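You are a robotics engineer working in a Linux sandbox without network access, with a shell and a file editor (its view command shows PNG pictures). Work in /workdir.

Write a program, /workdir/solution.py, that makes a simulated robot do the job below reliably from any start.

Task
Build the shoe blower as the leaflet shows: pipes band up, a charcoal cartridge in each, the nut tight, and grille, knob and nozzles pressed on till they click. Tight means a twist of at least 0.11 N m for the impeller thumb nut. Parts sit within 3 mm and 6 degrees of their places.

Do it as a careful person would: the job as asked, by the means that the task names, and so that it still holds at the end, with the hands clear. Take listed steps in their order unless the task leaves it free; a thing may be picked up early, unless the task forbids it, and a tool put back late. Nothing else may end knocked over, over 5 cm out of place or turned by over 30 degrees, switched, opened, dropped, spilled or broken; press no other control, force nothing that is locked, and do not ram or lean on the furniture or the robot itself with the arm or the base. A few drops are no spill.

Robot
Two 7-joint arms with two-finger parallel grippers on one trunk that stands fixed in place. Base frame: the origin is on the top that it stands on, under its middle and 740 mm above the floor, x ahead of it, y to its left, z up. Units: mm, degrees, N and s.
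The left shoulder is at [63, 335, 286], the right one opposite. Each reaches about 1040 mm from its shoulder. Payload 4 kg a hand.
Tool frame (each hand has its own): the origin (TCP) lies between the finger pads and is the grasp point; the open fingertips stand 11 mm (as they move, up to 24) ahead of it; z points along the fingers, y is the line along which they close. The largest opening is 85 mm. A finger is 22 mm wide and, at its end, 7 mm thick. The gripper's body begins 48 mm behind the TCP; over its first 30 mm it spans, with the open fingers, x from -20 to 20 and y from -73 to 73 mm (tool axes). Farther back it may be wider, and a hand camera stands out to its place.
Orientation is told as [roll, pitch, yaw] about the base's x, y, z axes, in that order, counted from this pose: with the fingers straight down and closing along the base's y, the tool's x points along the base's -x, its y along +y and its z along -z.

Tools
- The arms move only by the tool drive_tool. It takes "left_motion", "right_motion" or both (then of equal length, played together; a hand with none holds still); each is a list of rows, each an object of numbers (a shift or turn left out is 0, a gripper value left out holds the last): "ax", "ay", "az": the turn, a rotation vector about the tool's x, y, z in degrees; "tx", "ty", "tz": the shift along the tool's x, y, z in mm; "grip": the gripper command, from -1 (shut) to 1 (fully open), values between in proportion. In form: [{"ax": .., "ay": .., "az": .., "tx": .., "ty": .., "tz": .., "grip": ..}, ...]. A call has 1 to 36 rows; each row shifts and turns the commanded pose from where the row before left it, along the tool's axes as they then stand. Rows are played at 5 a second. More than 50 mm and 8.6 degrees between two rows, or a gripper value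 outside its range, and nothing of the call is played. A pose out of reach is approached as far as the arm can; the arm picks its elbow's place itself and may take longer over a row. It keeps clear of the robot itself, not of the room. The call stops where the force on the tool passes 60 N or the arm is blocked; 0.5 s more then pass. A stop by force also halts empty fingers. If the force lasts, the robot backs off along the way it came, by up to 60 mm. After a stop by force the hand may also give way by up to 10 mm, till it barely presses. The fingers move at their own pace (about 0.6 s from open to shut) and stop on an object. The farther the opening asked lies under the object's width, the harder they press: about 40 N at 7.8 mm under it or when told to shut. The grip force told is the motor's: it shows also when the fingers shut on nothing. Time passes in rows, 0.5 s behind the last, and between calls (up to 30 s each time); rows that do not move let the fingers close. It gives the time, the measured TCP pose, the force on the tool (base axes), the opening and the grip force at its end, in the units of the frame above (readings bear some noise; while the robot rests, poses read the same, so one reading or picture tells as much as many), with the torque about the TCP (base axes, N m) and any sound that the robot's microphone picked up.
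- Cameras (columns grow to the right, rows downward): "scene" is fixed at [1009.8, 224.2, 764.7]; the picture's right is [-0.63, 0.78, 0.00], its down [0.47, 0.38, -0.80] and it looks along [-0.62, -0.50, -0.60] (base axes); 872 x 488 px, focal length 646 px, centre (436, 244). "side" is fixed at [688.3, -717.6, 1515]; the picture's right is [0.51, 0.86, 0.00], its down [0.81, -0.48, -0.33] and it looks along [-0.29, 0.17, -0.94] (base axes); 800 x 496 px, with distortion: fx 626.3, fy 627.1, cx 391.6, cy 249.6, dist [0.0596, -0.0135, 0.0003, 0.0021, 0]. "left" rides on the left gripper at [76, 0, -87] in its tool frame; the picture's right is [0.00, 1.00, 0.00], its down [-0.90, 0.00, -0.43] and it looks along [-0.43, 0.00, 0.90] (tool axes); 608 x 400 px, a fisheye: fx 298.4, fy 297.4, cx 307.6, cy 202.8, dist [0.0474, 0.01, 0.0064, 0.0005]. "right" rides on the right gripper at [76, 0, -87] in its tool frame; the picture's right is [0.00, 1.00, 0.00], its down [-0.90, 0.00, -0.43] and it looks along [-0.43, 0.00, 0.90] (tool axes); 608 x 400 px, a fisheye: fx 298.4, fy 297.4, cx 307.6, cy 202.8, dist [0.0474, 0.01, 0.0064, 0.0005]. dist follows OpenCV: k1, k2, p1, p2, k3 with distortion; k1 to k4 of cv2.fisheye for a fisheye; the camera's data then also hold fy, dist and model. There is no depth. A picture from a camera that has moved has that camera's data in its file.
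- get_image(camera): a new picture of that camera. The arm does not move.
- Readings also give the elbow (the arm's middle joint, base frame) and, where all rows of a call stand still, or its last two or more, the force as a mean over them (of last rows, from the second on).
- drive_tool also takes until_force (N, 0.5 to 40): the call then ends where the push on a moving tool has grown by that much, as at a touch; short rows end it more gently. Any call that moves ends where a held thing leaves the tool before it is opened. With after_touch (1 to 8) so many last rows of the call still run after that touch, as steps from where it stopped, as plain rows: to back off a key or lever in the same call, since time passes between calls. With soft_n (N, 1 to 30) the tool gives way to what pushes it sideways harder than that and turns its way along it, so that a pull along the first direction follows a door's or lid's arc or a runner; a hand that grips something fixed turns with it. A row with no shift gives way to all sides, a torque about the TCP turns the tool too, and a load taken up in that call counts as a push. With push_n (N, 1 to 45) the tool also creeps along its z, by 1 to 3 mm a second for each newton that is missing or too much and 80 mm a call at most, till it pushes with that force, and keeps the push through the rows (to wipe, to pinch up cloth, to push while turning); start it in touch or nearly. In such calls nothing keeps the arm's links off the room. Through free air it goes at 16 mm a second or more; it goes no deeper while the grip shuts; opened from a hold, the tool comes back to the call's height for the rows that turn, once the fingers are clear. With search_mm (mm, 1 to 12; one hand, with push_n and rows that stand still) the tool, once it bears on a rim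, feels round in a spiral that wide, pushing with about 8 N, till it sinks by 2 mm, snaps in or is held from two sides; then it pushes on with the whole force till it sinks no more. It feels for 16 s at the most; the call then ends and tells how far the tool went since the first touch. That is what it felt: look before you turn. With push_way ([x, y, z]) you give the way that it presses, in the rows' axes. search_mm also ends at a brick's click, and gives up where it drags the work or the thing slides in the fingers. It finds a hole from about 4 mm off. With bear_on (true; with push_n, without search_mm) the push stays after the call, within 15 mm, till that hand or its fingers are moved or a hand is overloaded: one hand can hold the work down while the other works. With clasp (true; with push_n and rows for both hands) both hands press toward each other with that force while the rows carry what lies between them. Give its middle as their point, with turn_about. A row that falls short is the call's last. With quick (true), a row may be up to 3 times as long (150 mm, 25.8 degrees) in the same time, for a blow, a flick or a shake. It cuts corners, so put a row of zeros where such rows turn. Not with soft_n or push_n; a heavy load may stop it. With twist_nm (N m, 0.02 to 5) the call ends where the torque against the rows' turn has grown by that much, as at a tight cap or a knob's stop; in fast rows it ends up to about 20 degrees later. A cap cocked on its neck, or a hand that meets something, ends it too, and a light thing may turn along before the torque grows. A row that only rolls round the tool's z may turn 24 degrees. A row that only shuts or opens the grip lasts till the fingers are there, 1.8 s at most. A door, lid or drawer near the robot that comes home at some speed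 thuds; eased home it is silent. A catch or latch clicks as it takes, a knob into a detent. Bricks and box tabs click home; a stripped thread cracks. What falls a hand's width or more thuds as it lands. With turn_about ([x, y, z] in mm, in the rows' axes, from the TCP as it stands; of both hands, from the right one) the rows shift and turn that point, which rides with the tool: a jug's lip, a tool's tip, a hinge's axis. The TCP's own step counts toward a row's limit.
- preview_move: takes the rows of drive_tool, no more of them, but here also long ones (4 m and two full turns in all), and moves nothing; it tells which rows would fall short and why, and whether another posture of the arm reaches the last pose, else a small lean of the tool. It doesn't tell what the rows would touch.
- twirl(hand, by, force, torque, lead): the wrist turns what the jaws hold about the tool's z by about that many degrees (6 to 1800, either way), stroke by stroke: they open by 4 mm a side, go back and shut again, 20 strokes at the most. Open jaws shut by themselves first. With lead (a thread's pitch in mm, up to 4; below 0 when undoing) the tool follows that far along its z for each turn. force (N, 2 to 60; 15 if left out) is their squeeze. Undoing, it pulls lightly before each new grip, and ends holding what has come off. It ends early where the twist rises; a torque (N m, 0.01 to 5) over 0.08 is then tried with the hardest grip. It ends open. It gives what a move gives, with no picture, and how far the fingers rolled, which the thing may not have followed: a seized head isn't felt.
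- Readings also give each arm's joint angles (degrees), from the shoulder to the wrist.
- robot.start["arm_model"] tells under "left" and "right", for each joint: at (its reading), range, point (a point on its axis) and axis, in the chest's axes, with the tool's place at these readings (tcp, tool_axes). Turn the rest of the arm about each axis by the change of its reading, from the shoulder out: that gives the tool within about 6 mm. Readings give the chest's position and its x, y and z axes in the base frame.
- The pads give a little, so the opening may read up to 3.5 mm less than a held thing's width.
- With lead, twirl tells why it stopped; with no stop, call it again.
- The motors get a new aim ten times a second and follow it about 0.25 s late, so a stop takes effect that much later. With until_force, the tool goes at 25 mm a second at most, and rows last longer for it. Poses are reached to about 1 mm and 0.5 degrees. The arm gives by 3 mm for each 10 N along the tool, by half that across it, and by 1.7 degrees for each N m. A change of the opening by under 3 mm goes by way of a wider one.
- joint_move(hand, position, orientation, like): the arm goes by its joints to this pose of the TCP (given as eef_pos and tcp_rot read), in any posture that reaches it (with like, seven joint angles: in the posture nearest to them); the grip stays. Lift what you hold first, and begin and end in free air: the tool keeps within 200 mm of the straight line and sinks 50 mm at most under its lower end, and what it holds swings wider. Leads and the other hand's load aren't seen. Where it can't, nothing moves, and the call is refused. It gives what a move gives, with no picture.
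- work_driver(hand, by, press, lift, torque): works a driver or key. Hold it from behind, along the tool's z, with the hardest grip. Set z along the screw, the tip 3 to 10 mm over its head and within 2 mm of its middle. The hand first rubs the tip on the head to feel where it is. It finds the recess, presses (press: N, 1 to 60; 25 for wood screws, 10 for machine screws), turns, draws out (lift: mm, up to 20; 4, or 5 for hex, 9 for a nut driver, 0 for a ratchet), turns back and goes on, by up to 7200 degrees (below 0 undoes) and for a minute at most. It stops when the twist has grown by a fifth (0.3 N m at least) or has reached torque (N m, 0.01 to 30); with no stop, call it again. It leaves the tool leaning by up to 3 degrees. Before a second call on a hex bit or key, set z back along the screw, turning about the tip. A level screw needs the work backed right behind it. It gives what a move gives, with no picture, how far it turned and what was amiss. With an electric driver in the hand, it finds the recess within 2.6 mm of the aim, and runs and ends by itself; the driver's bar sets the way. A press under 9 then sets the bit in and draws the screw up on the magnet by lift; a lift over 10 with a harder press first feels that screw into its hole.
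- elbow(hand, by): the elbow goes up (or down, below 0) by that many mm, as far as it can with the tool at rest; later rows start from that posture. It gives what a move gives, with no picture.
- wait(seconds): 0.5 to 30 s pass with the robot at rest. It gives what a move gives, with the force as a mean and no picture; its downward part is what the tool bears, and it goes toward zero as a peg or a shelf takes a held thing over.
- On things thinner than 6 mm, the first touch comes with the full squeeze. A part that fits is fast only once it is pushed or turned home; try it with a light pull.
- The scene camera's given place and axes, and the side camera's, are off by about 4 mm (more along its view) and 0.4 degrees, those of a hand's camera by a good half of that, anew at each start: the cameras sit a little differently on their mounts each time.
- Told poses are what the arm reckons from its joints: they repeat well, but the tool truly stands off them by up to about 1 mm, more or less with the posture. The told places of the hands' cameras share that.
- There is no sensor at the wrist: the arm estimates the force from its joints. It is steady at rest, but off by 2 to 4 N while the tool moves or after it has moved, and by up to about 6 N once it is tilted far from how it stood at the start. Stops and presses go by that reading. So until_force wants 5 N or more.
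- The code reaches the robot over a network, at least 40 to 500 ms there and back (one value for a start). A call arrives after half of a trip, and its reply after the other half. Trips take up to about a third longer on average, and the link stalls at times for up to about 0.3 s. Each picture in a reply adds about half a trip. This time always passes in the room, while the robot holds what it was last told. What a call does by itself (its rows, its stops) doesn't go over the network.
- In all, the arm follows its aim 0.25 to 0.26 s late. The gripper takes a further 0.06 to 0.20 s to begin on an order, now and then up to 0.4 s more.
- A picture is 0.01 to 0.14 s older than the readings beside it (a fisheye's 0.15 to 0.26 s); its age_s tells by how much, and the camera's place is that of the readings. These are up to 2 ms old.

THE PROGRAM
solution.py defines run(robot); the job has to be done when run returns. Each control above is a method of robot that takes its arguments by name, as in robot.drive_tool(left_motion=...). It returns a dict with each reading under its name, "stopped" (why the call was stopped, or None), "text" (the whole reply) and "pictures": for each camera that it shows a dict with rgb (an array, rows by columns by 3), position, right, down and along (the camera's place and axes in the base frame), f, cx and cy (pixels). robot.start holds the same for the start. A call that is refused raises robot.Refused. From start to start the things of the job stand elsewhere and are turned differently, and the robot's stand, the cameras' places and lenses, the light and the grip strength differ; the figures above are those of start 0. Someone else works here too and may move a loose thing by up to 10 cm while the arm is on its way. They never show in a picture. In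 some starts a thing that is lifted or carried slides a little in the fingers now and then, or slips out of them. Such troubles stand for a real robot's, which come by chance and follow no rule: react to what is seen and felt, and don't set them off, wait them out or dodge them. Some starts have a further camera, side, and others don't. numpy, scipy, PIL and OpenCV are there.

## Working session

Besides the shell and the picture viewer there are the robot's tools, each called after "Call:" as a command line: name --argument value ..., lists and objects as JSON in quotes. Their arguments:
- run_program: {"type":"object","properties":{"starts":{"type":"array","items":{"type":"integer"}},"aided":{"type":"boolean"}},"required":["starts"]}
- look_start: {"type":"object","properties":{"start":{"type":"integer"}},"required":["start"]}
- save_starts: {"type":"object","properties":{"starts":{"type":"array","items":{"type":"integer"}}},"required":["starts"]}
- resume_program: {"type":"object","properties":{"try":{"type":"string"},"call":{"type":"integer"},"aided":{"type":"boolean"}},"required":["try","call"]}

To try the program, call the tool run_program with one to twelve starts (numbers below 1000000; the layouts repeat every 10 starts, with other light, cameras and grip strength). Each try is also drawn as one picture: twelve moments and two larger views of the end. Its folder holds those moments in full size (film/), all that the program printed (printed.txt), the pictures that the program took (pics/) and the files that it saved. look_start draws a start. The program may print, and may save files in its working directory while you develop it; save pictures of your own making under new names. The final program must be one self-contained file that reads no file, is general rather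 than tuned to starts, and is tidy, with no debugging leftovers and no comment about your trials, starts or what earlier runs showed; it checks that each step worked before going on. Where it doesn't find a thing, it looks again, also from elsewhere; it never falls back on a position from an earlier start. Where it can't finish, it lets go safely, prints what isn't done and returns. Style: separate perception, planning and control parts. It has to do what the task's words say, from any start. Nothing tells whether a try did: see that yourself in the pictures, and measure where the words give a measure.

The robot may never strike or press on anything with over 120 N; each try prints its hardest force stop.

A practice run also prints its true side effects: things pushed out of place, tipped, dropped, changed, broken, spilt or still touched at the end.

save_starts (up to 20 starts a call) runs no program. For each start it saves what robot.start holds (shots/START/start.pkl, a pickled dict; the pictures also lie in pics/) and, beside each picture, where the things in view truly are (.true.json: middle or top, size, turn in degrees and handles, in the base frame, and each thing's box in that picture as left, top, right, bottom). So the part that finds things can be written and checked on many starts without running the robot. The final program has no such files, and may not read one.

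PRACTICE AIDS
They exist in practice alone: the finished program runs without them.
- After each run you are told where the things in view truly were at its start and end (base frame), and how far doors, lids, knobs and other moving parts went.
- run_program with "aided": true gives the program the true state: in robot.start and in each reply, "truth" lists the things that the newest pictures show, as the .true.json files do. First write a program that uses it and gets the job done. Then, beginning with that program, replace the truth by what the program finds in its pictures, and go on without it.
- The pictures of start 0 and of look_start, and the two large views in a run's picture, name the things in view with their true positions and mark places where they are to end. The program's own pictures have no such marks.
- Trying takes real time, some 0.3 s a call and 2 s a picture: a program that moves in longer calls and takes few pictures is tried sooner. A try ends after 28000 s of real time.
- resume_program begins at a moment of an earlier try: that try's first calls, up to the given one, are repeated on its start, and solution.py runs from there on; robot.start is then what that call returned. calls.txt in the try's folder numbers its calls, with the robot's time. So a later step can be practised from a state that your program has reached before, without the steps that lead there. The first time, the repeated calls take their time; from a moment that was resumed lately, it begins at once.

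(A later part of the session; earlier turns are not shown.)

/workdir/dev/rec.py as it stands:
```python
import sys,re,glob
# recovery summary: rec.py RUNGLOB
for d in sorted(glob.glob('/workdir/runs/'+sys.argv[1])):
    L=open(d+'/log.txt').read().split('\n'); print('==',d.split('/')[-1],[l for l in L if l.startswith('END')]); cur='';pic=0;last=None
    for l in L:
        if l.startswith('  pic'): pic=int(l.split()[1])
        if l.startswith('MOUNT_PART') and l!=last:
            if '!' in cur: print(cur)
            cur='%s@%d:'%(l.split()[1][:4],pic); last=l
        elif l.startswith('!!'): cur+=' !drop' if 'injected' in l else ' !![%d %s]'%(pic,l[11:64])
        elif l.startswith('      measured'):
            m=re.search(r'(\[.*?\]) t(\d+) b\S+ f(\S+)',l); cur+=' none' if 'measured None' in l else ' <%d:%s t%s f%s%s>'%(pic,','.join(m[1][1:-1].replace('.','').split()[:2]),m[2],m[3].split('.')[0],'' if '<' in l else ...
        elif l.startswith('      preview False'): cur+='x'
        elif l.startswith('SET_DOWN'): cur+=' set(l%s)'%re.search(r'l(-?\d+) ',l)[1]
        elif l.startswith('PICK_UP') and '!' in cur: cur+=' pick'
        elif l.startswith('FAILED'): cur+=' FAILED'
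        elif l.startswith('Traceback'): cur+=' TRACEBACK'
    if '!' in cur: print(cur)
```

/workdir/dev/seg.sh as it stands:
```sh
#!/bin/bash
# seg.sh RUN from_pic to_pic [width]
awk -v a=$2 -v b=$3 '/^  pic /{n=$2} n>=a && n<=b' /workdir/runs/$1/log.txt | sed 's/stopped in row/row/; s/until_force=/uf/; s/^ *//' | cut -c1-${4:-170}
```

Call:
run_program --starts '[70,71,72,73,74,75,76,77,78,79]' --aided true

```text
start 70: the program ran to its end; ended at 1656 s after 727 calls; force stops 0; side effects: none; picture: runs/025_start70/film.png
truly, at the start (base frame, mm): blower base middle [235.0, -328.0, 45.0], turned 81.0 degrees; fan impeller middle [375.0, -553.0, 9.0], turned 103.0 degrees; fan cowl middle [293.0, -548.0, 23.0], turned 105.0 degrees; filter pad middle [233.0, -662.0, 7.0], turned 87.0 degrees; air pipe middle [194.0, -91.0, 75.0], turned 118.0 degrees; charcoal cartridge middle [379.0, -132.0, 20.0], turned 97.0 degrees; air pipe middle [164.0, -34.0, 75.0], turned 118.0 degrees; charcoal cartridge middle [379.0, -36.0, 20.0], turned 117.0 degrees; air pipe middle [133.0, 23.0, 75.0], turned 118.0 degrees; charcoal cartridge middle [394.0, 40.0, 20.0], turned 100.0 degrees; air pipe middle [102.0, 80.0, 75.0], turned 118.0 degrees; charcoal cartridge middle [437.0, 47.0, 20.0], turned 83.0 degrees; impeller thumb nut middle [442.0, -547.0, 6.0], turned 109.0 degrees; intake grille middle [182.0, -566.0, 7.0], turned 89.0 degrees; timer knob middle [141.0, -649.0, 9.0], turned 97.0 degrees; air nozzle middle [272.0, -119.0, 22.0], turned 77.0 degrees
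truly, at the end (base frame, mm): blower base middle [235.0, -328.0, 45.0], turned 81.0 degrees; fan impeller middle [267.0, -379.0, 70.0], turned 124.0 degrees; fan cowl middle [266.0, -379.0, 81.0], turned 135.0 degrees; filter pad middle [277.0, -461.0, 65.0], turned -120.0 degrees; air pipe middle [207.0, -205.0, 123.0], turned 98.0 degrees; charcoal cartridge middle [169.0, -435.0, 182.0], turned 22.0 degrees; air pipe middle [195.0, -282.0, 123.0], turned 67.0 degrees; charcoal cartridge middle [379.0, -36.0, 20.0], turned 117.0 degrees; air pipe middle [170.0, -436.0, 123.0], turned -3.0 degrees; charcoal cartridge middle [208.0, -205.0, 182.0], turned 116.0 degrees; air pipe middle [29.0, 358.0, 16.0], turned -53.0 degrees; charcoal cartridge middle [196.0, -282.0, 182.0], turned 66.0 degrees; impeller thumb nut middle [266.0, -379.0, 85.0], turned 105.0 degrees; intake grille middle [266.0, -379.0, 111.0], turned 138.0 degrees; timer knob middle [287.0, -251.0, 69.0], turned -179.0 degrees; air nozzle middle [270.0, -121.0, 22.0], turned 78.0 degrees

start 71: the program ran to its end; ended at 1694 s after 780 calls; force stops 0; side effects: blower nozzle0 on the floor; picture: runs/025_start71/film.png
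truly, at the start (base frame, mm): blower base middle [338.0, -346.0, 45.0], turned 72.0 degrees; fan impeller middle [427.0, -563.0, 9.0], turned 75.0 degrees; fan cowl middle [331.0, -578.0, 23.0], turned 78.0 degrees; filter pad middle [456.0, -667.0, 7.0], turned 117.0 degrees; air pipe middle [159.0, -243.0, 75.0], turned 102.0 degrees; charcoal cartridge middle [495.0, -120.0, 20.0], turned 83.0 degrees; air pipe middle [145.0, -179.0, 75.0], turned 102.0 degrees; charcoal cartridge middle [462.0, -64.0, 20.0], turned 56.0 degrees; air pipe middle [131.0, -116.0, 75.0], turned 102.0 degrees; charcoal cartridge middle [415.0, -94.0, 20.0], turned 102.0 degrees; air pipe middle [117.0, -52.0, 75.0], turned 102.0 degrees; charcoal cartridge middle [429.0, 24.0, 20.0], turned 84.0 degrees; impeller thumb nut middle [395.0, -668.0, 6.0], turned 84.0 degrees; intake grille middle [247.0, -565.0, 7.0], turned 90.0 degrees; timer knob middle [181.0, -556.0, 9.0], turned 88.0 degrees; air nozzle middle [231.0, -76.0, 22.0], turned 87.0 degrees
truly, at the end (base frame, mm): blower base middle [338.0, -346.0, 45.0], turned 73.0 degrees; fan impeller middle [362.0, -401.0, 70.0], turned 93.0 degrees; fan cowl middle [362.0, -401.0, 81.0], turned 127.0 degrees; filter pad middle [431.0, -459.0, 7.0], turned 10.0 degrees; air pipe middle [328.0, -221.0, 123.0], turned 82.0 degrees; charcoal cartridge middle [259.0, -444.0, 182.0], turned 28.0 degrees; air pipe middle [305.0, -295.0, 123.0], turned 60.0 degrees; charcoal cartridge middle [305.0, -294.0, 182.0], turned 31.0 degrees; air pipe middle [282.0, -369.0, 123.0], turned 51.0 degrees; charcoal cartridge middle [329.0, -220.0, 182.0], turned 77.0 degrees; air pipe middle [258.0, -444.0, 123.0], turned -9.0 degrees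; charcoal cartridge middle [282.0, -369.0, 182.0], turned -168.0 degrees; impeller thumb nut middle [362.0, -401.0, 85.0], turned 83.0 degrees; intake grille middle [362.0, -401.0, 111.0], turned 121.0 degrees; timer knob middle [401.0, -277.0, 69.0], turned 158.0 degrees; air nozzle middle [1288.0, -245.0, -719.0], turned -35.0 degrees

start 72: the program ran to its end; ended at 1845 s after 957 calls; force stops 0; side effects: none; picture: runs/025_start72/film.png
truly, at the start (base frame, mm): blower base middle [318.0, -355.0, 45.0], turned 81.0 degrees; fan impeller middle [476.0, -447.0, 9.0], turned 108.0 degrees; fan cowl middle [353.0, -575.0, 23.0], turned 91.0 degrees; filter pad middle [396.0, -692.0, 7.0], turned 107.0 degrees; air pipe middle [93.0, -184.0, 75.0], turned 70.0 degrees; charcoal cartridge middle [382.0, -140.0, 20.0], turned 74.0 degrees; air pipe middle [115.0, -123.0, 75.0], turned 70.0 degrees; charcoal cartridge middle [329.0, -98.0, 20.0], turned 100.0 degrees; air pipe middle [137.0, -62.0, 75.0], turned 70.0 degrees; charcoal cartridge middle [487.0, 9.0, 20.0], turned 101.0 degrees; air pipe middle [158.0, 0.0, 75.0], turned 70.0 degrees; charcoal cartridge middle [416.0, -5.0, 20.0], turned 59.0 degrees; impeller thumb nut middle [468.0, -636.0, 6.0], turned 123.0 degrees; intake grille middle [243.0, -568.0, 7.0], turned 88.0 degrees; timer knob middle [266.0, -706.0, 9.0], turned 123.0 degrees; air nozzle middle [243.0, -87.0, 22.0], turned 103.0 degrees
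truly, at the end (base frame, mm): blower base middle [318.0, -355.0, 45.0], turned 81.0 degrees; fan impeller middle [350.0, -405.0, 70.0], turned 113.0 degrees; fan cowl middle [350.0, -405.0, 81.0], turned -42.0 degrees; filter pad middle [350.0, -405.0, 106.0], turned 138.0 degrees; air pipe middle [289.0, -233.0, 123.0], turned 51.0 degrees; charcoal cartridge middle [278.0, -309.0, 182.0], turned 50.0 degrees; air pipe middle [277.0, -309.0, 123.0], turned 30.0 degrees; charcoal cartridge middle [265.0, -386.0, 107.0], turned -73.0 degrees; air pipe middle [266.0, -386.0, 123.0], turned 150.0 degrees; charcoal cartridge middle [289.0, -233.0, 182.0], turned -31.0 degrees; air pipe middle [253.0, -463.0, 123.0], turned -38.0 degrees; charcoal cartridge middle [253.0, -463.0, 182.0], turned -19.0 degrees; impeller thumb nut middle [349.0, -405.0, 85.0], turned 126.0 degrees; intake grille middle [350.0, -405.0, 111.0], turned 153.0 degrees; timer knob middle [369.0, -277.0, 69.0], turned 164.0 degrees; air nozzle middle [253.0, -463.0, 200.0], turned 15.0 degrees

start 73: the program ran to its end; ended at 1654 s after 817 calls; force stops 0; side effects: blower nozzle0 on the floor; blower nozzle1 on the floor; picture: runs/025_start73/film.png
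truly, at the start (base frame, mm): blower base middle [296.0, -327.0, 45.0], turned 92.0 degrees; fan impeller middle [467.0, -505.0, 9.0], turned 107.0 degrees; fan cowl middle [356.0, -563.0, 23.0], turned 105.0 degrees; filter pad middle [369.0, -685.0, 7.0], turned 68.0 degrees; air pipe middle [176.0, -114.0, 75.0], turned 112.0 degrees; charcoal cartridge middle [357.0, -58.0, 20.0], turned 87.0 degrees; air pipe middle [151.0, -54.0, 75.0], turned 112.0 degrees; charcoal cartridge middle [498.0, -95.0, 20.0], turned 87.0 degrees; air pipe middle [126.0, 6.0, 75.0], turned 112.0 degrees; charcoal cartridge middle [350.0, -111.0, 20.0], turned 66.0 degrees; air pipe middle [102.0, 66.0, 75.0], turned 112.0 degrees; charcoal cartridge middle [400.0, 91.0, 20.0], turned 118.0 degrees; impeller thumb nut middle [450.0, -592.0, 6.0], turned 80.0 degrees; intake grille middle [238.0, -597.0, 7.0], turned 87.0 degrees; timer knob middle [174.0, -619.0, 9.0], turned 86.0 degrees; air nozzle middle [444.0, -190.0, 22.0], turned 57.0 degrees
truly, at the end (base frame, mm): blower base middle [296.0, -327.0, 45.0], turned 92.0 degrees; fan impeller middle [336.0, -370.0, 70.0], turned 134.0 degrees; fan cowl middle [336.0, -371.0, 81.0], turned 135.0 degrees; filter pad middle [336.0, -372.0, 106.0], turned 109.0 degrees; air pipe middle [245.0, -212.0, 123.0], turned 87.0 degrees; charcoal cartridge middle [247.0, -290.0, 182.0], turned 57.0 degrees; air pipe middle [247.0, -289.0, 123.0], turned 83.0 degrees; charcoal cartridge middle [251.0, -368.0, 182.0], turned 48.0 degrees; air pipe middle [250.0, -368.0, 123.0], turned 3.0 degrees; charcoal cartridge middle [246.0, -212.0, 182.0], turned -44.0 degrees; air pipe middle [252.0, -446.0, 123.0], turned 10.0 degrees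; charcoal cartridge middle [253.0, -446.0, 182.0], turned 33.0 degrees; impeller thumb nut middle [336.0, -371.0, 85.0], turned 73.0 degrees; intake grille middle [336.0, -371.0, 111.0], turned 46.0 degrees; timer knob middle [332.0, -241.0, 69.0], turned 28.0 degrees; air nozzle middle [737.0, -340.0, -719.0], turned -12.0 degrees

start 74: the program ran to its end; ended at 1920 s after 842 calls; force stops 4, the hardest at 88 N; side effects: none; picture: runs/025_start74/film.png
truly, at the start (base frame, mm): blower base middle [241.0, -339.0, 45.0], turned 81.0 degrees; fan impeller middle [400.0, -567.0, 9.0], turned 97.0 degrees; fan cowl middle [301.0, -564.0, 23.0], turned 64.0 degrees; filter pad middle [290.0, -678.0, 7.0], turned 94.0 degrees; air pipe middle [119.0, -79.0, 75.0], turned 80.0 degrees; charcoal cartridge middle [450.0, -199.0, 20.0], turned 85.0 degrees; air pipe middle [130.0, -15.0, 75.0], turned 80.0 degrees; charcoal cartridge middle [396.0, -60.0, 20.0], turned 87.0 degrees; air pipe middle [141.0, 49.0, 75.0], turned 80.0 degrees; charcoal cartridge middle [442.0, -29.0, 20.0], turned 109.0 degrees; air pipe middle [153.0, 113.0, 75.0], turned 80.0 degrees; charcoal cartridge middle [354.0, 49.0, 20.0], turned 91.0 degrees; impeller thumb nut middle [382.0, -627.0, 6.0], turned 73.0 degrees; intake grille middle [186.0, -569.0, 7.0], turned 102.0 degrees; timer knob middle [110.0, -561.0, 9.0], turned 83.0 degrees; air nozzle middle [305.0, -129.0, 22.0], turned 76.0 degrees
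truly, at the end (base frame, mm): blower base middle [241.0, -339.0, 45.0], turned 81.0 degrees; fan impeller middle [272.0, -390.0, 70.0], turned 126.0 degrees; fan cowl middle [301.0, -564.0, 23.0], turned 64.0 degrees; filter pad middle [290.0, -678.0, 7.0], turned 94.0 degrees; air pipe middle [214.0, -215.0, 123.0], turned 11.0 degrees; charcoal cartridge middle [176.0, -447.0, 182.0], turned 19.0 degrees; air pipe middle [-217.0, -314.0, 16.0], turned -165.0 degrees; charcoal cartridge middle [215.0, -215.0, 182.0], turned -2.0 degrees; air pipe middle [176.0, -447.0, 123.0], turned 169.0 degrees; charcoal cartridge middle [188.0, -370.0, 182.0], turned 53.0 degrees; air pipe middle [188.0, -370.0, 123.0], turned 118.0 degrees; charcoal cartridge middle [354.0, 49.0, 20.0], turned 91.0 degrees; impeller thumb nut middle [393.0, -632.0, 11.0], turned 147.0 degrees; intake grille middle [186.0, -569.0, 7.0], turned 102.0 degrees; timer knob middle [293.0, -262.0, 69.0], turned 126.0 degrees; air nozzle middle [214.0, -215.0, 200.0], turned 63.0 degrees

start 75: the program ran to its end; ended at 1895 s after 757 calls; force stops 0; side effects: blower coal0 on the floor; blower pipe3 on the floor; picture: runs/025_start75/film.png
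truly, at the start (base frame, mm): blower base middle [248.0, -334.0, 45.0], turned 102.0 degrees; fan impeller middle [382.0, -558.0, 9.0], turned 56.0 degrees; fan cowl middle [292.0, -552.0, 23.0], turned 80.0 degrees; filter pad middle [414.0, -656.0, 7.0], turned 67.0 degrees; air pipe middle [136.0, -107.0, 75.0], turned 90.0 degrees; charcoal cartridge middle [420.0, -110.0, 20.0], turned 60.0 degrees; air pipe middle [135.0, -42.0, 75.0], turned 90.0 degrees; charcoal cartridge middle [269.0, -8.0, 20.0], turned 95.0 degrees; air pipe middle [135.0, 23.0, 75.0], turned 90.0 degrees; charcoal cartridge middle [371.0, -72.0, 20.0], turned 118.0 degrees; air pipe middle [135.0, 88.0, 75.0], turned 90.0 degrees; charcoal cartridge middle [339.0, 22.0, 20.0], turned 59.0 degrees; impeller thumb nut middle [451.0, -556.0, 6.0], turned 87.0 degrees; intake grille middle [135.0, -576.0, 7.0], turned 90.0 degrees; timer knob middle [107.0, -654.0, 9.0], turned 100.0 degrees; air nozzle middle [400.0, -246.0, 22.0], turned 105.0 degrees
truly, at the end (base frame, mm): blower base middle [248.0, -334.0, 45.0], turned 102.0 degrees; fan impeller middle [295.0, -370.0, 70.0], turned 79.0 degrees; fan cowl middle [292.0, -552.0, 23.0], turned 80.0 degrees; filter pad middle [414.0, -656.0, 7.0], turned 67.0 degrees; air pipe middle [209.0, -381.0, 123.0], turned -1.0 degrees; charcoal cartridge middle [1122.0, -1053.0, -728.0], turned 36.0 degrees; air pipe middle [179.0, -229.0, 123.0], turned 65.0 degrees; charcoal cartridge middle [269.0, -8.0, 20.0], turned 95.0 degrees; air pipe middle [194.0, -306.0, 123.0], turned -17.0 degrees; charcoal cartridge middle [179.0, -229.0, 182.0], turned -175.0 degrees; air pipe middle [744.0, -57.0, -724.0], turned 91.0 degrees; charcoal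 cartridge middle [209.0, -381.0, 182.0], turned -12.0 degrees; impeller thumb nut middle [450.0, -540.0, 6.0], turned -64.0 degrees; intake grille middle [135.0, -576.0, 7.0], turned 90.0 degrees; timer knob middle [269.0, -243.0, 69.0], turned -156.0 degrees; air nozzle middle [209.0, -381.0, 200.0], turned 70.0 degrees

start 76: the program ran to its end; ended at 3040 s after 1025 calls; force stops 0; side effects: blower coal0 on the floor; picture: runs/025_start76/film.png
truly, at the start (base frame, mm): blower base middle [245.0, -336.0, 45.0], turned 91.0 degrees; fan impeller middle [424.0, -560.0, 9.0], turned 96.0 degrees; fan cowl middle [310.0, -572.0, 23.0], turned 99.0 degrees; filter pad middle [308.0, -678.0, 7.0], turned 93.0 degrees; air pipe middle [195.0, -96.0, 75.0], turned 101.0 degrees; charcoal cartridge middle [344.0, -125.0, 20.0], turned 102.0 degrees; air pipe middle [183.0, -32.0, 75.0], turned 101.0 degrees; charcoal cartridge middle [383.0, -30.0, 20.0], turned 89.0 degrees; air pipe middle [171.0, 32.0, 75.0], turned 101.0 degrees; charcoal cartridge middle [439.0, 1.0, 20.0], turned 123.0 degrees; air pipe middle [159.0, 96.0, 75.0], turned 101.0 degrees; charcoal cartridge middle [399.0, 46.0, 20.0], turned 94.0 degrees; impeller thumb nut middle [394.0, -654.0, 6.0], turned 107.0 degrees; intake grille middle [199.0, -541.0, 7.0], turned 91.0 degrees; timer knob middle [222.0, -651.0, 9.0], turned 104.0 degrees; air nozzle middle [397.0, -201.0, 22.0], turned 75.0 degrees
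truly, at the end (base frame, mm): blower base middle [245.0, -336.0, 45.0], turned 91.0 degrees; fan impeller middle [286.0, -381.0, 70.0], turned 129.0 degrees; fan cowl middle [285.0, -381.0, 81.0], turned 135.0 degrees; filter pad middle [312.0, -448.0, 65.0], turned 132.0 degrees; air pipe middle [196.0, -221.0, 123.0], turned 79.0 degrees; charcoal cartridge middle [224.0, 224.0, -728.0], turned 106.0 degrees; air pipe middle [16.0, -318.0, 16.0], turned -171.0 degrees; charcoal cartridge middle [196.0, -220.0, 182.0], turned 84.0 degrees; air pipe middle [197.0, -298.0, 123.0], turned -12.0 degrees; charcoal cartridge middle [198.0, -298.0, 182.0], turned 96.0 degrees; air pipe middle [201.0, -454.0, 123.0], turned -18.0 degrees; charcoal cartridge middle [201.0, -454.0, 182.0], turned 4.0 degrees; impeller thumb nut middle [285.0, -381.0, 85.0], turned 117.0 degrees; intake grille middle [285.0, -381.0, 111.0], turned 153.0 degrees; timer knob middle [282.0, -251.0, 69.0], turned 164.0 degrees; air nozzle middle [198.0, -298.0, 201.0], turned 54.0 degrees

start 77: the program ran to its end; ended at 1979 s after 893 calls; force stops 0; side effects: none; picture: runs/025_start77/film.png
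truly, at the start (base frame, mm): blower base middle [443.0, -175.0, 45.0], turned 132.0 degrees; fan impeller middle [680.0, -240.0, 9.0], turned 120.0 degrees; fan cowl middle [599.0, -315.0, 23.0], turned 126.0 degrees; filter pad middle [523.0, -409.0, 7.0], turned 128.0 degrees; air pipe middle [242.0, -166.0, 75.0], turned 143.0 degrees; charcoal cartridge middle [318.0, -28.0, 20.0], turned 150.0 degrees; air pipe middle [190.0, -127.0, 75.0], turned 143.0 degrees; charcoal cartridge middle [326.0, 49.0, 20.0], turned 110.0 degrees; air pipe middle [139.0, -88.0, 75.0], turned 143.0 degrees; charcoal cartridge middle [276.0, 140.0, 20.0], turned 114.0 degrees; air pipe middle [87.0, -49.0, 75.0], turned 143.0 degrees; charcoal cartridge middle [131.0, 107.0, 20.0], turned 111.0 degrees; impeller thumb nut middle [697.0, -314.0, 6.0], turned 112.0 degrees; intake grille middle [413.0, -368.0, 7.0], turned 119.0 degrees; timer knob middle [447.0, -447.0, 9.0], turned 150.0 degrees; air nozzle middle [249.0, -59.0, 22.0], turned 122.0 degrees
truly, at the end (base frame, mm): blower base middle [443.0, -175.0, 45.0], turned 132.0 degrees; fan impeller middle [501.0, -181.0, 70.0], turned 124.0 degrees; fan cowl middle [502.0, -182.0, 81.0], turned 173.0 degrees; filter pad middle [503.0, -182.0, 106.0], turned -22.0 degrees; air pipe middle [435.0, -235.0, 123.0], turned 163.0 degrees; charcoal cartridge middle [329.0, -120.0, 182.0], turned -33.0 degrees; air pipe middle [382.0, -177.0, 123.0], turned 130.0 degrees; charcoal cartridge middle [488.0, -292.0, 182.0], turned 60.0 degrees; air pipe middle [488.0, -292.0, 123.0], turned 47.0 degrees; charcoal cartridge middle [382.0, -177.0, 182.0], turned 74.0 degrees; air pipe middle [329.0, -120.0, 123.0], turned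 155.0 degrees; charcoal cartridge middle [435.0, -234.0, 182.0], turned 133.0 degrees; impeller thumb nut middle [502.0, -181.0, 85.0], turned 110.0 degrees; intake grille middle [502.0, -182.0, 111.0], turned 2.0 degrees; timer knob middle [414.0, -86.0, 69.0], turned -5.0 degrees; air nozzle middle [329.0, -120.0, 200.0], turned 15.0 degrees

start 78: the program ran to its end; ended at 1816 s after 976 calls; force stops 0; side effects: none; picture: runs/025_start78/film.png
truly, at the start (base frame, mm): blower base middle [258.0, -358.0, 45.0], turned 87.0 degrees; fan impeller middle [439.0, -502.0, 9.0], turned 97.0 degrees; fan cowl middle [297.0, -573.0, 23.0], turned 89.0 degrees; filter pad middle [403.0, -603.0, 7.0], turned 95.0 degrees; air pipe middle [167.0, -142.0, 75.0], turned 93.0 degrees; charcoal cartridge middle [416.0, -125.0, 20.0], turned 81.0 degrees; air pipe middle [164.0, -77.0, 75.0], turned 93.0 degrees; charcoal cartridge middle [366.0, -42.0, 20.0], turned 123.0 degrees; air pipe middle [161.0, -12.0, 75.0], turned 93.0 degrees; charcoal cartridge middle [442.0, 19.0, 20.0], turned 84.0 degrees; air pipe middle [158.0, 53.0, 75.0], turned 93.0 degrees; charcoal cartridge middle [421.0, 105.0, 20.0], turned 111.0 degrees; impeller thumb nut middle [355.0, -671.0, 6.0], turned 67.0 degrees; intake grille middle [213.0, -569.0, 7.0], turned 88.0 degrees; timer knob middle [188.0, -683.0, 9.0], turned 78.0 degrees; air nozzle middle [301.0, -120.0, 22.0], turned 59.0 degrees
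truly, at the end (base frame, mm): blower base middle [258.0, -358.0, 45.0], turned 87.0 degrees; fan impeller middle [295.0, -404.0, 70.0], turned 161.0 degrees; fan cowl middle [295.0, -405.0, 81.0], turned -72.0 degrees; filter pad middle [295.0, -405.0, 106.0], turned 116.0 degrees; air pipe middle [210.0, -394.0, 123.0], turned -9.0 degrees; charcoal cartridge middle [214.0, -316.0, 182.0], turned 67.0 degrees; air pipe middle [217.0, -239.0, 123.0], turned 65.0 degrees; charcoal cartridge middle [216.0, -238.0, 182.0], turned 112.0 degrees; air pipe middle [213.0, -317.0, 123.0], turned 69.0 degrees; charcoal cartridge middle [210.0, -394.0, 182.0], turned 19.0 degrees; air pipe middle [206.0, -473.0, 123.0], turned -110.0 degrees; charcoal cartridge middle [207.0, -473.0, 182.0], turned 24.0 degrees; impeller thumb nut middle [295.0, -404.0, 85.0], turned 77.0 degrees; intake grille middle [295.0, -405.0, 111.0], turned 147.0 degrees; timer knob middle [301.0, -275.0, 69.0], turned 161.0 degrees; air nozzle middle [210.0, -394.0, 200.0], turned -88.0 degrees

start 79: the program ran to its end; ended at 1157 s after 587 calls; force stops 0; side effects: none; picture: runs/025_start79/film.png
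truly, at the start (base frame, mm): blower base middle [279.0, -354.0, 45.0], turned 84.0 degrees; fan impeller middle [465.0, -438.0, 9.0], turned 97.0 degrees; fan cowl middle [342.0, -565.0, 23.0], turned 90.0 degrees; filter pad middle [278.0, -669.0, 7.0], turned 90.0 degrees; air pipe middle [104.0, -197.0, 75.0], turned 83.0 degrees; charcoal cartridge middle [324.0, -118.0, 20.0], turned 116.0 degrees; air pipe middle [112.0, -133.0, 75.0], turned 83.0 degrees; charcoal cartridge middle [441.0, -57.0, 20.0], turned 51.0 degrees; air pipe middle [119.0, -68.0, 75.0], turned 83.0 degrees; charcoal cartridge middle [480.0, 18.0, 20.0], turned 59.0 degrees; air pipe middle [127.0, -4.0, 75.0], turned 83.0 degrees; charcoal cartridge middle [349.0, 23.0, 20.0], turned 100.0 degrees; impeller thumb nut middle [494.0, -606.0, 6.0], turned 94.0 degrees; intake grille middle [252.0, -579.0, 7.0], turned 92.0 degrees; timer knob middle [209.0, -648.0, 9.0], turned 65.0 degrees; air nozzle middle [431.0, -217.0, 22.0], turned 66.0 degrees
truly, at the end (base frame, mm): blower base middle [279.0, -354.0, 45.0], turned 84.0 degrees; fan impeller middle [408.0, -403.0, 9.0], turned 81.0 degrees; fan cowl middle [342.0, -565.0, 23.0], turned 90.0 degrees; filter pad middle [278.0, -669.0, 7.0], turned 90.0 degrees; air pipe middle [245.0, -233.0, 123.0], turned 51.0 degrees; charcoal cartridge middle [245.0, -232.0, 182.0], turned 105.0 degrees; air pipe middle [236.0, -310.0, 123.0], turned 44.0 degrees; charcoal cartridge middle [236.0, -310.0, 182.0], turned 22.0 degrees; air pipe middle [228.0, -387.0, 123.0], turned -42.0 degrees; charcoal cartridge middle [219.0, -465.0, 182.0], turned 129.0 degrees; air pipe middle [219.0, -465.0, 123.0], turned 31.0 degrees; charcoal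 cartridge middle [229.0, -387.0, 182.0], turned 30.0 degrees; impeller thumb nut middle [494.0, -606.0, 6.0], turned 94.0 degrees; intake grille middle [252.0, -579.0, 7.0], turned 92.0 degrees; timer knob middle [209.0, -648.0, 9.0], turned 65.0 degrees; air nozzle middle [228.0, -387.0, 200.0], turned -1.0 degrees
```

```bash
cd /workdir; python dev/rec.py '025_*' | sed 's/Trouble //g; s/ !drop//; s/Missing //' | cut -c1-420; grep -h "TRUE" runs/025_*/log.txt | cut -c1-200
```

```text
== 025_start70 ['END real 3222 cpu 499 pics 235']
filt@36:
knob@50: none <59:91,-622 t180 f-0> !![59 the fingers missed the knob] none <64:127,-702 t180 f-0> set(l-2) set(l28) set(l28) <66:449,-540 t0 f0> pick
pipe@74: !![80 BaseMoved the base has been moved]
pipe@85: none none none none none none none !![117 no pipe was found] FAILED
pipe@126: none <135:194,-93 t0 f8> pick
cart@142: none <151:327,-345 t0 f0> pick
cart@170: none <179:309,-93 t0 f0> pick
nozz@187: none <196:329,-220 t0 f58 ?> set(l-2) <198:239,-661 t0 f-0 ?> pick
nozz@207: <213:278,102 t0 f-0 ?> pick
== 025_start71 ['END real 2652 cpu 235 pics 250']
nut@20: none <29:400,-577 t0 f0> pick
filt@46:
gril@51: <57:356,-405 t55 f57> <60:301,-416 t180 f58> set(l-2) set(l28) set(l28) <62:391,-629 t0 f0> pick
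pipe@79: none <88:117,-52 t0 f9> pick
cart@130: none <139:471,6 t90 f-0> set(l-17) set(l-62) <141:450,-571 t0 f0> pick
cart@159: !![165 the cartridge is not in its place] none <170:217,-141 t90 f0> set(l13) set(l28) <172:390,-630 t0 f0> pick
nozz@190: none <199:276,34 t90 f-0 ?> set(l-2) set(l28) <201:450,-60 t0 f-0 ?> pick
nozz@211: none none <225:385,-399 t90 f58> <228:331,-223 t0 f40> !![239 no nozzle was found] FAILED
== 025_start72 ['END real 3037 cpu 296 pics 305']
impe@8: !![14 the impeller is not in its place] none <19:426,-428 t0 f0> pick
cowl@38: !![44 the cowl is not in its place] none <49:320,-477 t90 f58> set(l-62) <51:480,-539 t0 f-0> pick
filt@59: !![65 the filter pad is not in its place] <67:354,-429 t0 f103> set(l-2) <69:480,-450 t0 f0> pick
gril@78: none <87:243,-568 t0 f0> pick
knob@94: none <103:388,-359 t0 f58> set(l-2) <105:479,-450 t0 f0> pick
pipe@129: !![135 the pipe is not in its place] <137:255,-378 t0 f79> set(l-2) <139:329,-691 t180 f0> set(l-62) set(l-62) <141:390,-689 t0 f0> pick
pipe@158: !![164 the pipe is not in its place] none <169:294,-122 t90 f0> set(l-62) <171:479,-630 t0 f-0> pick
cart@188: none <197:334,-307 t0 f58> set(l28) <199:300,-630 t0 f0> pick !![209 the cartridge is not in its place] <211:266,-386 t0 f150> none none <221:253,-466 t0 f169> !![232 no cartridge was found] FAILED
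cart@240: none <249:369,105 t90 f-0> set(l-47) set(l28) <251:479,-480 t0 f-0> pick
nozz@274: none <283:196,-38 t0 f0 ?> pick
== 025_start73 ['END real 2904 cpu 326 pics 284']
impe@8: none <17:432,-456 t0 f0> pick
nut@25: none <34:450,-591 t0 f-0> pick
gril@63: <69:337,-382 t130 f58> <72:324,-513 t180 f0> set(l-62) set(l-62) <74:479,-511 t0 f-0> pick
knob@82: none <91:338,-432 t180 f58> set(l-62) set(l-62) <93:419,-602 t0 f0> pick
pipe@127: !![130 Dropped it slipped out of the fingers] <132:176,-112 t0 f9> pick
cart@165: none <174:305,-155 t0 f0> pick
nozz@182: none <191:266,83 t0 f10 ?> <193:334,16 t0 f10 ?> none none <202:323,-366 t90 f58> !![213 no nozzle was found] FAILED
nozz@213: none none none none <231:322,-365 t90 f58> !![242 no nozzle was found] FAILED
nozz@242: none <251:307,87 t0 f-0 ?> pick
nozz@265: none <274:328,-88 t0 f-0 ?> pick
== 025_start74 ['END real 3534 cpu 739 pics 228']
nut@18: <24:379,-643 t90 f-0> set(l-2) !![24 the fingers missed the nut] <26:389,-630 t90 f-0> set(l-2) !![26 the fingers missed the nut] <28:390,-630 t90 f0> set(l-2) !![28 the arm was stopped in row 4 (right hand): th] <30:391,-628 t90 f-0> set(l-2) !![30 the arm was stopped in row 4 (right hand): th] <32:390,-629 t90 f0> set(l-2) !![32 the fingers missed the nut] <34:392,-631 t90 f0> set(l-2) !![34 the fingers mis
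pipe@49: none none none <64:263,-282 t90 f58> set(l-62) <66:420,-420 t0 f0> pick
pipe@75: none <84:193,190 t90 f0> set(l-2) set(l-62) <86:421,-479 t0 f0> pick
pipe@94: !![100 the pipe is not in its place] none none none none none !![124 no pipe was found] FAILED
pipe@124: !![130 the pipe is not in its place] none <135:199,-85 t90 f0> set(l13) set(l-62) <137:450,-329 t0 f-0> pick
cart@164: none <173:357,-25 t90 f-0> set(l-2) set(l28) <175:420,-30 t0 f0> pick
nozz@182: <188:277,-383 t0 f35> <191:307,-317 t0 f58 ?> set(l13) <193:421,-509 t0 f0 ?> pick
== 025_start75 ['END real 3500 cpu 719 pics 267']
nut@20: !![26 the nut is not in its place] none none <35:328,-407 t0 f58> set(l-2) <37:450,-539 t0 f0> pick !![44 the nut slides past the thread, so it is upsi] <47:450,-538 t180 f-0> set(l-2) !![47 the fingers missed the nut] <49:450,-540 t0 f0> pick !![57 the nut slides past the thread, so it is upsi] <60:449,-540 t180 f0> set(l-2) !![60 the fingers missed the nut] <62:450,-540 t0 f0 ?> pick !![69 the nut slides pa
pipe@95: none none none none none none !![126 no pipe was found] FAILED
cart@163: !![166 Dropped it slipped out of the fingers] <168:370,-71 t0 f-0> pick none <176:339,-122 t90 f-0> set(l-62) none none none none none none none !![205 no cartridge was found] FAILED
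cart@205: none none none none none none <229:450,-538 t0 f14> set(l-2) <231:419,-540 t0 f0> pick
== 025_start76 ['END real 6440 cpu 2441 pics 368']
impe@8: none <17:407,-588 t0 f-0> pick
cowl@35: !![41 the cowl is not in its place] none <46:307,-447 t0 f57> set(l28) <48:420,-390 t0 f-0> pick
filt@57:
knob@70: none <79:304,-309 t0 f58> set(l13) <81:360,-600 t0 f0> pick
pipe@101: !![108 the pipe is not in its place] none none none none none none !![127 Stuck the arm fell short of its pose] none none none none !![147 Stuck the arm fell short of its pose] none none none none none !![164 Stuck the arm fell short of its pose] none none none none none !![181 Stuck the arm fell short of its pose] none none none none none none !![200 Stuck the arm fell short of its pose] none none none non
pipe@259: !![259 Stuck the arm fell short of its pose] !![259 Stuck the arm fell short of its pose] pick none <268:306,-112 t90 f0> set(l13) set(l28) <270:419,-599 t0 f-0> pick
nozz@312: !![314 the nozzle is not where it was seen] pick
nozz@324: <330:297,-45 t0 f10 ?> <333:408,-294 t0 f-0> pick
nozz@345: none <354:347,-146 t90 f0 ?> set(l-62) <356:389,60 t0 f-0 ?> pick
== 025_start77 ['END real 3015 cpu 196 pics 275']
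impe@9: <15:673,-240 t0 f-0> pick
filt@41: <47:512,-198 t69 f58> <50:567,-360 t0 f-0> pick
gril@58: none <67:484,-240 t8 f57> set(l2) <69:569,-389 t0 f0> pick
knob@77: none <86:500,-247 t180 f58> set(l-2) set(l28) set(l28) <88:630,-359 t0 f0> pick
pipe@105: !![111 the pipe is not in its place] none <116:281,-241 t90 f-0> set(l13) set(l28) !![116 Stuck the arm fell short of its pose] !![116 Stuck the arm fell short of its pose] <118:600,-420 t0 f-0> pick
pipe@125: !![131 the pipe is not in its place] none <136:296,-399 t90 f0> set(l28) set(l28) !![136 Stuck the arm fell short of its pose] !![136 Stuck the arm fell short of its pose] <138:600,-420 t0 f-0> pick
pipe@147: none <156:86,-49 t0 f9> pick
cart@173: none <182:319,60 t90 f-0> set(l-2) set(l28) <184:599,-390 t0 f0> pick !![185 the cartridge is not where it was seen] none <190:646,-360 t0 f0> pick
cart@206: !![212 the cartridge is not in its place] <214:331,-120 t0 f154> <218:478,8 t90 f-0> set(l13) set(l-62) <220:599,-390 t0 f0> pick
== 025_start78 ['END real 2953 cpu 206 pics 294']
impe@8: !![14 the impeller is not in its place] none <19:399,-434 t180 f0> set(l-62) set(l-62) <21:451,-240 t0 f0> pick
cowl@42: none <51:184,-745 t90 f-0> set(l13) set(l28) <53:450,-359 t180 f0> set(l-62) set(l-62) <55:449,-361 t0 f-0> pick
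gril@73: none <82:211,-569 t0 f0> pick
pipe@98: none <107:375,-136 t90 f0> set(l-2) set(l-62) <109:390,-630 t0 f0> pick
pipe@117: <123:166,-142 t0 f11> pick
pipe@131: none <140:233,44 t90 f0> set(l-2) set(l-62) <142:391,-630 t0 f0> pick
cart@158: none <167:476,-65 t0 f-0> pick
cart@184: !![190 the cartridge is not in its place] <192:214,-317 t0 f149> <195:265,-316 t90 f58> set(l13) set(l-62) <197:450,-300 t0 f-0> pick
nozz@230: none <239:272,-317 t0 f58> set(l28) <241:390,-600 t0 f4> set(l13) <243:390,-631 t0 f0> pick
nozz@255: none <264:315,-179 t0 f0 ?> pick
== 025_start79 ['END real 1608 cpu 123 pics 183']
impe@9: !![11 the impeller is not where it was seen] pick !![18 the impeller is not in its place] <20:322,-410 t180 f45 ?> !![20 the fallen impeller cannot be stood up] FAILED
knob@20: !![20 Stuck the arm fell short of its pose] !![20 Stuck the arm fell short of its pose] !![20 Stuck the arm fell short of its pose] !![20 Stuck the arm fell short of its pose] !![20 Stuck the arm fell short of its pose] !![20 Stuck the arm fell short of its pose] !![20 Stuck the arm fell short of its pose] !![20 Stuck the arm fell short of its pose] !![20 Stuck the arm fell short of its pose] !![20 Stuck the
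pipe@20: !![26 the pipe is not in its place] none <31:93,-455 t90 f0> set(l-62) <33:121,181 t0 f-0> pick
pipe@58: !![64 the pipe is not in its place] <66:234,-239 t0 f79> set(l-2) <68:120,180 t0 f-0> pick
cart@76: !![80 Dropped it slipped out of the fingers] none <85:457,-332 t90 f-0> set(l-2) set(l28) <87:150,120 t0 f0> pick
nozz@145: none <154:442,-81 t90 f-0 ?> set(l-62) <156:481,31 t0 f-0 ?> pick
nozz@166: <172:335,-33 t0 f-0 ?> pick
      TRUE {(194, -91, 75): 0, (164, -34, 75): 0, (170, -436, 123): 0, (29, 358, 16): 90}
      TRUE {(1262, -227, -719): 90, (1288, -245, -719): 90}
      TRUE {(381, -140, 20): 0, (265, -386, 107): 0, (487, 9, 20): 0, (254, -464, 182): 0}
      TRUE {(444, -190, 22): 0}
      TRUE {(737, -340, -719): 90}
      TRUE {(119, -79, 75): 0, (-217, -314, 16): 90, (175, -446, 123): 0, (188, -370, 123): 0}
      TRUE {(136, -107, 75): 0, (135, -42, 75): 0, (135, 23, 75): 0, (744, -57, -724): 90}
      TRUE {(420, -110, 20): 0, (269, -8, 20): 0, (450, -540, 32): 180, (210, -381, 182): 0}
```

```bash
cd /workdir; dev/seg.sh 025_start74 24 24 200 | sed -n '3,60p' | grep -v "^note\|^FIRST\|^GUESS\|^MOUNT\|^FETCH\|^RETR\|^FIND" | cut -c1-185 | head -32; dev/seg.sh 025_start74 28 28 220 | grep -A12 SET_DOWN | tail -7; echo; dev/seg.sh 025_start75 47 47 185 | grep -A14 SET_DOWN | tail -11
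```

```text
STAND_UP stray nut[ 379. -643.   11.] t90 b83 f-0.0
preview True pose[ 379. -642.   27.]h-93l-2 roll -49
t127 20rows -> [ 379.3 -642.1   76.9] h-94 l-1.7 F[2.5, -0.2, -0.4] Tz0.24 op35.9/0.0 [-27  36  23 106 -20  39 -31]  
preview True pose[ 411. -597.  -49.]h58l28 roll 95
SEIZE nut pose[ 379. -642.   27.]h-93l-2
t132 11rows uf9.0 -> [ 380.1 -642.4   27.6] h-93 l-1.7 F[2.6, 0.2, -1.5] Tz0.18 op35.9/0.2 [-30  41  20 108 -23  32 -28]  
t133 1rows -> [ 380.2 -642.5   27.7] h-93 l-1.7 F[2.3, -0.1, -0.4] Tz0.19 op21.4/35.7 [-30  41  20 108 -23  32 -28]  
clasped op21.1/35.5
SET_DOWN nut pose[ 390. -630.   27.]h58l-2 193
t142 32rows -> [ 388.6 -630.8   41.7] h58 l-1.6 F[2.0, 0.6, 0.0] Tz0.22 op21.1/35.8 [-48  40  -7 105   5  35  96]  
t144 10rows uf9.0 -> [ 389.7 -630.8   25.6] h58 l-1.6 F[2.6, 0.4, 0.1] Tz0.25 op21.1/35.5 [-48  42  -6 105   5  33  96]  
t146 1rows -> [ 389.7 -630.8   25.7] h58 l-1.6 F[2.3, -0.8, -0.2] Tz0.24 op35.9/0.1 [-48  42  -6 105   5  33  96]  
t147 2rows -> [ 389.8 -631.7   31.4] h58 l-1.6 F[2.7, -0.4, -2.1] Tz0.15 op35.9/0.1 [-48  41  -6 105   5  34  96]  
t149 5rows -> [ 406.3 -605.    45.8] h58 l-35.1 F[1.5, 0.5, -0.8] Tz0.41 op35.9/0.0 [-77  54 -30  95 -10  49 121]  
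t151 3rows -> [ 415.6 -588.4   53.7] h57 l-55.5 F[-1.6, 0.0, -1.7] Tz-0.07 op35.9/0.2 [-79  62 -24  89 -27  64 139]  
t154 2rows -> [ 419.4 -583.3   56.1] h57 l-62.1 F[-0.9, 0.3, 0.6] Tz-0.03 op35.9/0.0 [-72  64 -10  87 -41  75 150]  
SEIZE nut pose[ 419. -584.   50.]h58l-62
t156 3rows uf9.0 -> [ 419.7 -583.6   50.1] h57 l-62.1 F[-0.5, 1.5, 0.7] Tz0.12 op35.9/0.1 [-72  64 -10  86 -40  75 150]  
t157 1rows -> [ 419.7 -583.6   50.2] h57 l-62.1 F[-0.6, 1.0, 1.1] Tz0.15 op0.0/28.5 [-72  64 -10  86 -40  75 150]  
clasped op0.0/28.3
!! TROUBLE Trouble the fingers missed the nut
BACK_OUT
t160 1rows -> [ 419.7 -583.6   50.1] h57 l-62.1 F[-0.4, 0.5, 0.2] Tz0.18 op10.1/0.0 [-72  64 -10  86 -40  75 150]  
t162 4rows -> [ 419.3 -583.6   79.8] h57 l-62.0 F[-2.0, 0.5, -0.5] Tz-0.15 op10.1/0.0 [-72  61 -10  87 -40  76 148]  
t163 3rows -> [ 418.1 -583.9  165.4] h57 l-62.1 F[-0.7, 1.4, -0.8] Tz-0.05 op85.0/0.0 [-73  51 -10  89 -41  82 143]  
t164 3rows -> [ 418.4 -584.3  192.6] h57 l-48.3 F[-1.4, 0.1, 0.8] Tz0.06 op85.0/0.0 [-67  40  -8  91 -37  77 135]  
t170 27rows -> [ 389.  -631.   189.7] h-97 l0.2 F[3.8, -2.0, 0.1] Tz0.43 op85.0/0.0 [-14  28  41  98 -21  61 -33]  
t272 5rows -> [ 398.3 -622.4   25. ] h57 l13.8 F[4.7, 0.7, 5.1] Tz-0.07 op36.3/0.6 [-30  42   2 107  23  32  69] row 4 : the force on the tool passed its limit at 67 N (the readings are from after the stop) 
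BACK_OUT
t274 1rows -> [ 398.2 -622.3   24.9] h57 l13.7 F[3.0, -0.7, 0.9] Tz0.0 op46.0/0.1 [-30  42   2 107  23  32  69]  
t275 4rows -> [ 397.2 -623.8   53. ] h57 l14.1 F[4.0, -0.3, -1.4] Tz0.05 op46.0/0.0 [-30  39   1 106  22  36  70]  
MOUNT_PART nut (-45.0, -38.0)
FETCH nut (-45.0, -38.0)
RETRIEVE

t329 2rows -> [ 449.8 -540.8   30.5] h72 l-2.2 F[0.1, -1.7, -0.8] Tz-0.28 op35.6/0.0 [-34  41  -7 106   4  33  97]  
t331 4rows -> [ 458.6 -514.1   40.8] h72 l-31.7 F[0.4, -2.4, -0.4] Tz-0.03 op35.6/0.2 [-62  52 -28  97  -8  47 119]  
t334 3rows -> [ 465.7 -495.1   47.9] h72 l-54.4 F[0.9, -1.3, -1.6] Tz-0.04 op35.6/0.0 [-63  62 -21  90 -29  64 141]  
t337 2rows -> [ 467.1 -488.7   51. ] h72 l-61.6 F[0.8, -2.2, -1.4] Tz0.11 op35.6/0.0 [-52  63   0  87 -47  79 155]  
SEIZE nut pose[ 467. -488.   45.]h72l-62
t338 3rows uf9.0 -> [ 467.2 -486.8   44.2] h72 l-61.6 F[1.0, -2.7, 0.3] Tz0.25 op35.6/0.1 [-52  64   0  87 -47  78 156]  
t340 1rows -> [ 467.2 -486.9   44.2] h72 l-61.6 F[1.0, -2.4, -0.1] Tz0.2 op0.0/25.7 [-52  64   0  87 -47  78 156]  
clasped op0.0/26.2
!! TROUBLE Trouble the fingers missed the nut
BACK_OUT
t343 1rows -> [ 467.2 -486.9   44.2] h72 l-61.6 F[0.8, -2.4, 0.0] Tz0.17 op10.0/0.0 [-52  64   0  87 -47  78 156]  
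```

```bash
cd /workdir; F='^note\|^FIRST\|^GUESS\|^MOUNT\|^FETCH\|^RETR\|^FIND\|^TEXT'; dev/seg.sh 025_start76 127 127 150 | grep -v "$F" | head -12; dev/seg.sh 025_start76 127 127 330 | grep -m1 TEXT;  echo; dev/seg.sh 025_start77 116 116 150 | grep -v "$F" | grep -B4 -A9 -m1 TROUBLE; echo; dev/seg.sh 025_start79 19 20 150 | grep -v "$F" | head -24;  dev/seg.sh 025_start79 20 20 330 | grep -m1 TEXT; echo; dev/seg.sh 025_start72 137 143 190 | grep "measured\|^part"
```

```text
pic 127 call 395
spotted spot_strays [  15. -316.   16.]
!! TROUBLE Stuck the arm fell short of its pose
t1016 28rows -> [ 25.9  -8.5 333.7] h74 l0.0 F[1.2, 1.5, -1.6] Tz-0.13 op85.1/0.1 [ 57   4 -41  98   2  78 -25]  
UNSTICK
BACK_OUT
t1017 1rows -> [ 26.1  -8.1 333.8] h74 l0.2 F[1.1, 1.3, -1.5] Tz-0.03 op85.1/0.1 [ 57   4 -40  98   2  78 -25]  
t1019 4rows -> [ 25.5  -8.3 364.4] h74 l0.1 F[-1.1, 1.0, -1.6] Tz-0.33 op85.1/0.0 [ 57   3 -40  93   2  84 -24]  
t1020 2rows -> [ 25.5  -8.4 364.2] h74 l0.2 F[-1.1, 0.8, -1.4] Tz-0.26 op85.1/0.1 [ 57   3 -40  93   2  84 -24]  
t1027 12rows -> [ 264.6 -396.   334.2] h-73 l0.1 F[0.4, 1.6, -1.0] Tz-0.17 op85.1/0.1 [-11 -13   4 112   0  80 -56]  
TEXT ["right hand out of reach, approached as far as the arm can: row 10 (row 10: the arm would meet the robot's body; short by 6.0 mm and 1.0 degrees)"] [57.5, 4.2, -41.0, 98.4, 2.9, 78.6, -25.3]

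t965 10rows uf9.0 -> [ 603.8 -411.3   90.2] h70 l28.0 F[-1.2, 1.1, 6.9] Tz0.21 op31.2/41.9 [13 53 16 71 13 67 61]  
t967 1rows -> [ 603.7 -411.3   90.1] h70 l28.0 F[-0.3, 0.9, 1.4] Tz0.22 op46.4/0.1 [13 53 16 71 13 67 61]  
t968 2rows -> [ 603.7 -411.1   93.9] h70 l28.0 F[-0.4, 1.1, 1.0] Tz0.19 op46.4/0.1 [13 53 16 71 13 68 61]  
t971 9rows -> [ 602.9 -410.8  243.4] h70 l28.0 F[-0.5, 0.6, -0.9] Tz0.05 op46.4/0.0 [12 43 16 60 15 86 68]  
!! TROUBLE Stuck the arm fell short of its pose
t974 23rows -> [ 601.7 -412.9  335.6] h31 l19.2 F[-0.8, 2.0, -1.4] Tz0.12 op85.2/0.1 [  0  49  11  28   4 117  41]  
UNSTICK
BACK_OUT
t975 1rows -> [ 601.8 -412.8  335.5] h32 l19.2 F[-0.6, 1.5, -1.3] Tz0.15 op85.2/0.0 [  0  49  11  28   4 117  41]  
!! TROUBLE Stuck the arm fell short of its pose
t976 4rows -> [ 601.5 -413.4  340.1] h31 l18.8 F[-0.8, 1.2, -0.6] Tz0.08 op85.2/0.0 [  0  48  11  28   4 117  41]  
t983 10rows -> [ 599.8 -419.7  332. ] h-64 l0.2 F[-0.8, 0.5, 0.9] Tz0.04 op85.2/0.0 [  6  35  35  55 -19  93 -42]  

pic 19 call 51
t105 17rows -> [ 313.5 -402.8  195. ] h39 l-0.0 F[0.9, -0.7, -0.1] Tz-0.09 op85.1/0.1 [ -5   2  11 127   0  50  55]  
pic 20 call 53
measured stray impeller[ 322. -410.   54.] t180 b0 f45.0 | guess [ 313. -404.   90.] 
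STAND_UP stray impeller[ 322. -410.   54.] t180 b0 f45.0
!! TROUBLE Missing the fallen impeller cannot be stood up
FAILED impeller
LEAVE
t110 1rows -> [ 313.5 -402.8  195. ] h38 l-0.0 F[1.0, -0.8, -0.1] Tz-0.06 op85.1/0.0 [ -5   2  11 127   0  50  55]  
t112 8rows -> [ 459.8 -329.9  330.2] h0 l-0.1 F[0.3, -1.1, 0.4] Tz0.02 op85.1/0.2 [11 12 14 88 -3 79  3]  
CHOOSE knob (85.0, -38.0)
plan knob@[-117.  267.] pose[-117.  267.   26.]h106l0 roll 0
!! TROUBLE Stuck the arm fell short of its pose
t118 36rows -> [120.1 242.2 221.4] h84 l0.1 F[0.8, -1.3, -0.9] Tz-0.14 op85.1/0.1  
UNSTICK
BACK_OUT
t119 1rows -> [120.6 241.8 221.4] h84 l0.1 F[0.2, -0.4, -0.8] Tz-0.07 op85.1/0.1  
!! TROUBLE Stuck the arm fell short of its pose
t120 4rows -> [120.4 241.9 226.4] h84 l-0.0 F[1.3, -0.2, -2.0] Tz-0.04 op85.1/0.0  
CHOOSE knob (85.0, -38.0)
plan knob@[-117.  267.] pose[-117.  267.   26.]h106l0 roll 0
!! TROUBLE Stuck the arm fell short of its pose
t131 36rows -> [124.1 241.8 218.7] h84 l-0.0 F[1.0, -0.6, -0.6] Tz0.02 op85.1/0.1  
UNSTICK
TEXT ['right hand out of reach, approached as far as the arm can: row 27 (row 27: the arm would meet the other arm; short by 7.0 mm and 1.0 degrees)'] [76.1, 41.3, -16.2, 63.6, 10.9, 76.6, -6.9]

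measured stray pipe[ 255. -378.  144.] t0 b0 f79.0 | guess [ 264. -386.   78.] <pipe [255.0, -378.0] z80.0 t0>
measured stray pipe[ 329. -691.   65.] t180 b0 f0.0 | guess [ 330. -690.   65.] <pipe [329.0, -691.0] z0.0 t0>
measured stray pipe[ 390. -689.   65.] t0 b0 f0.0 | guess [ 390. -690.   65.] <pipe [390.0, -690.0] z0.0 t180>
part pipe [ 389.13 -690.18    0.04] s0.75 v1.00 off [-0.81 -0.74  0.04] <pipe [390.0, -690.0] z0.0 t180>
```

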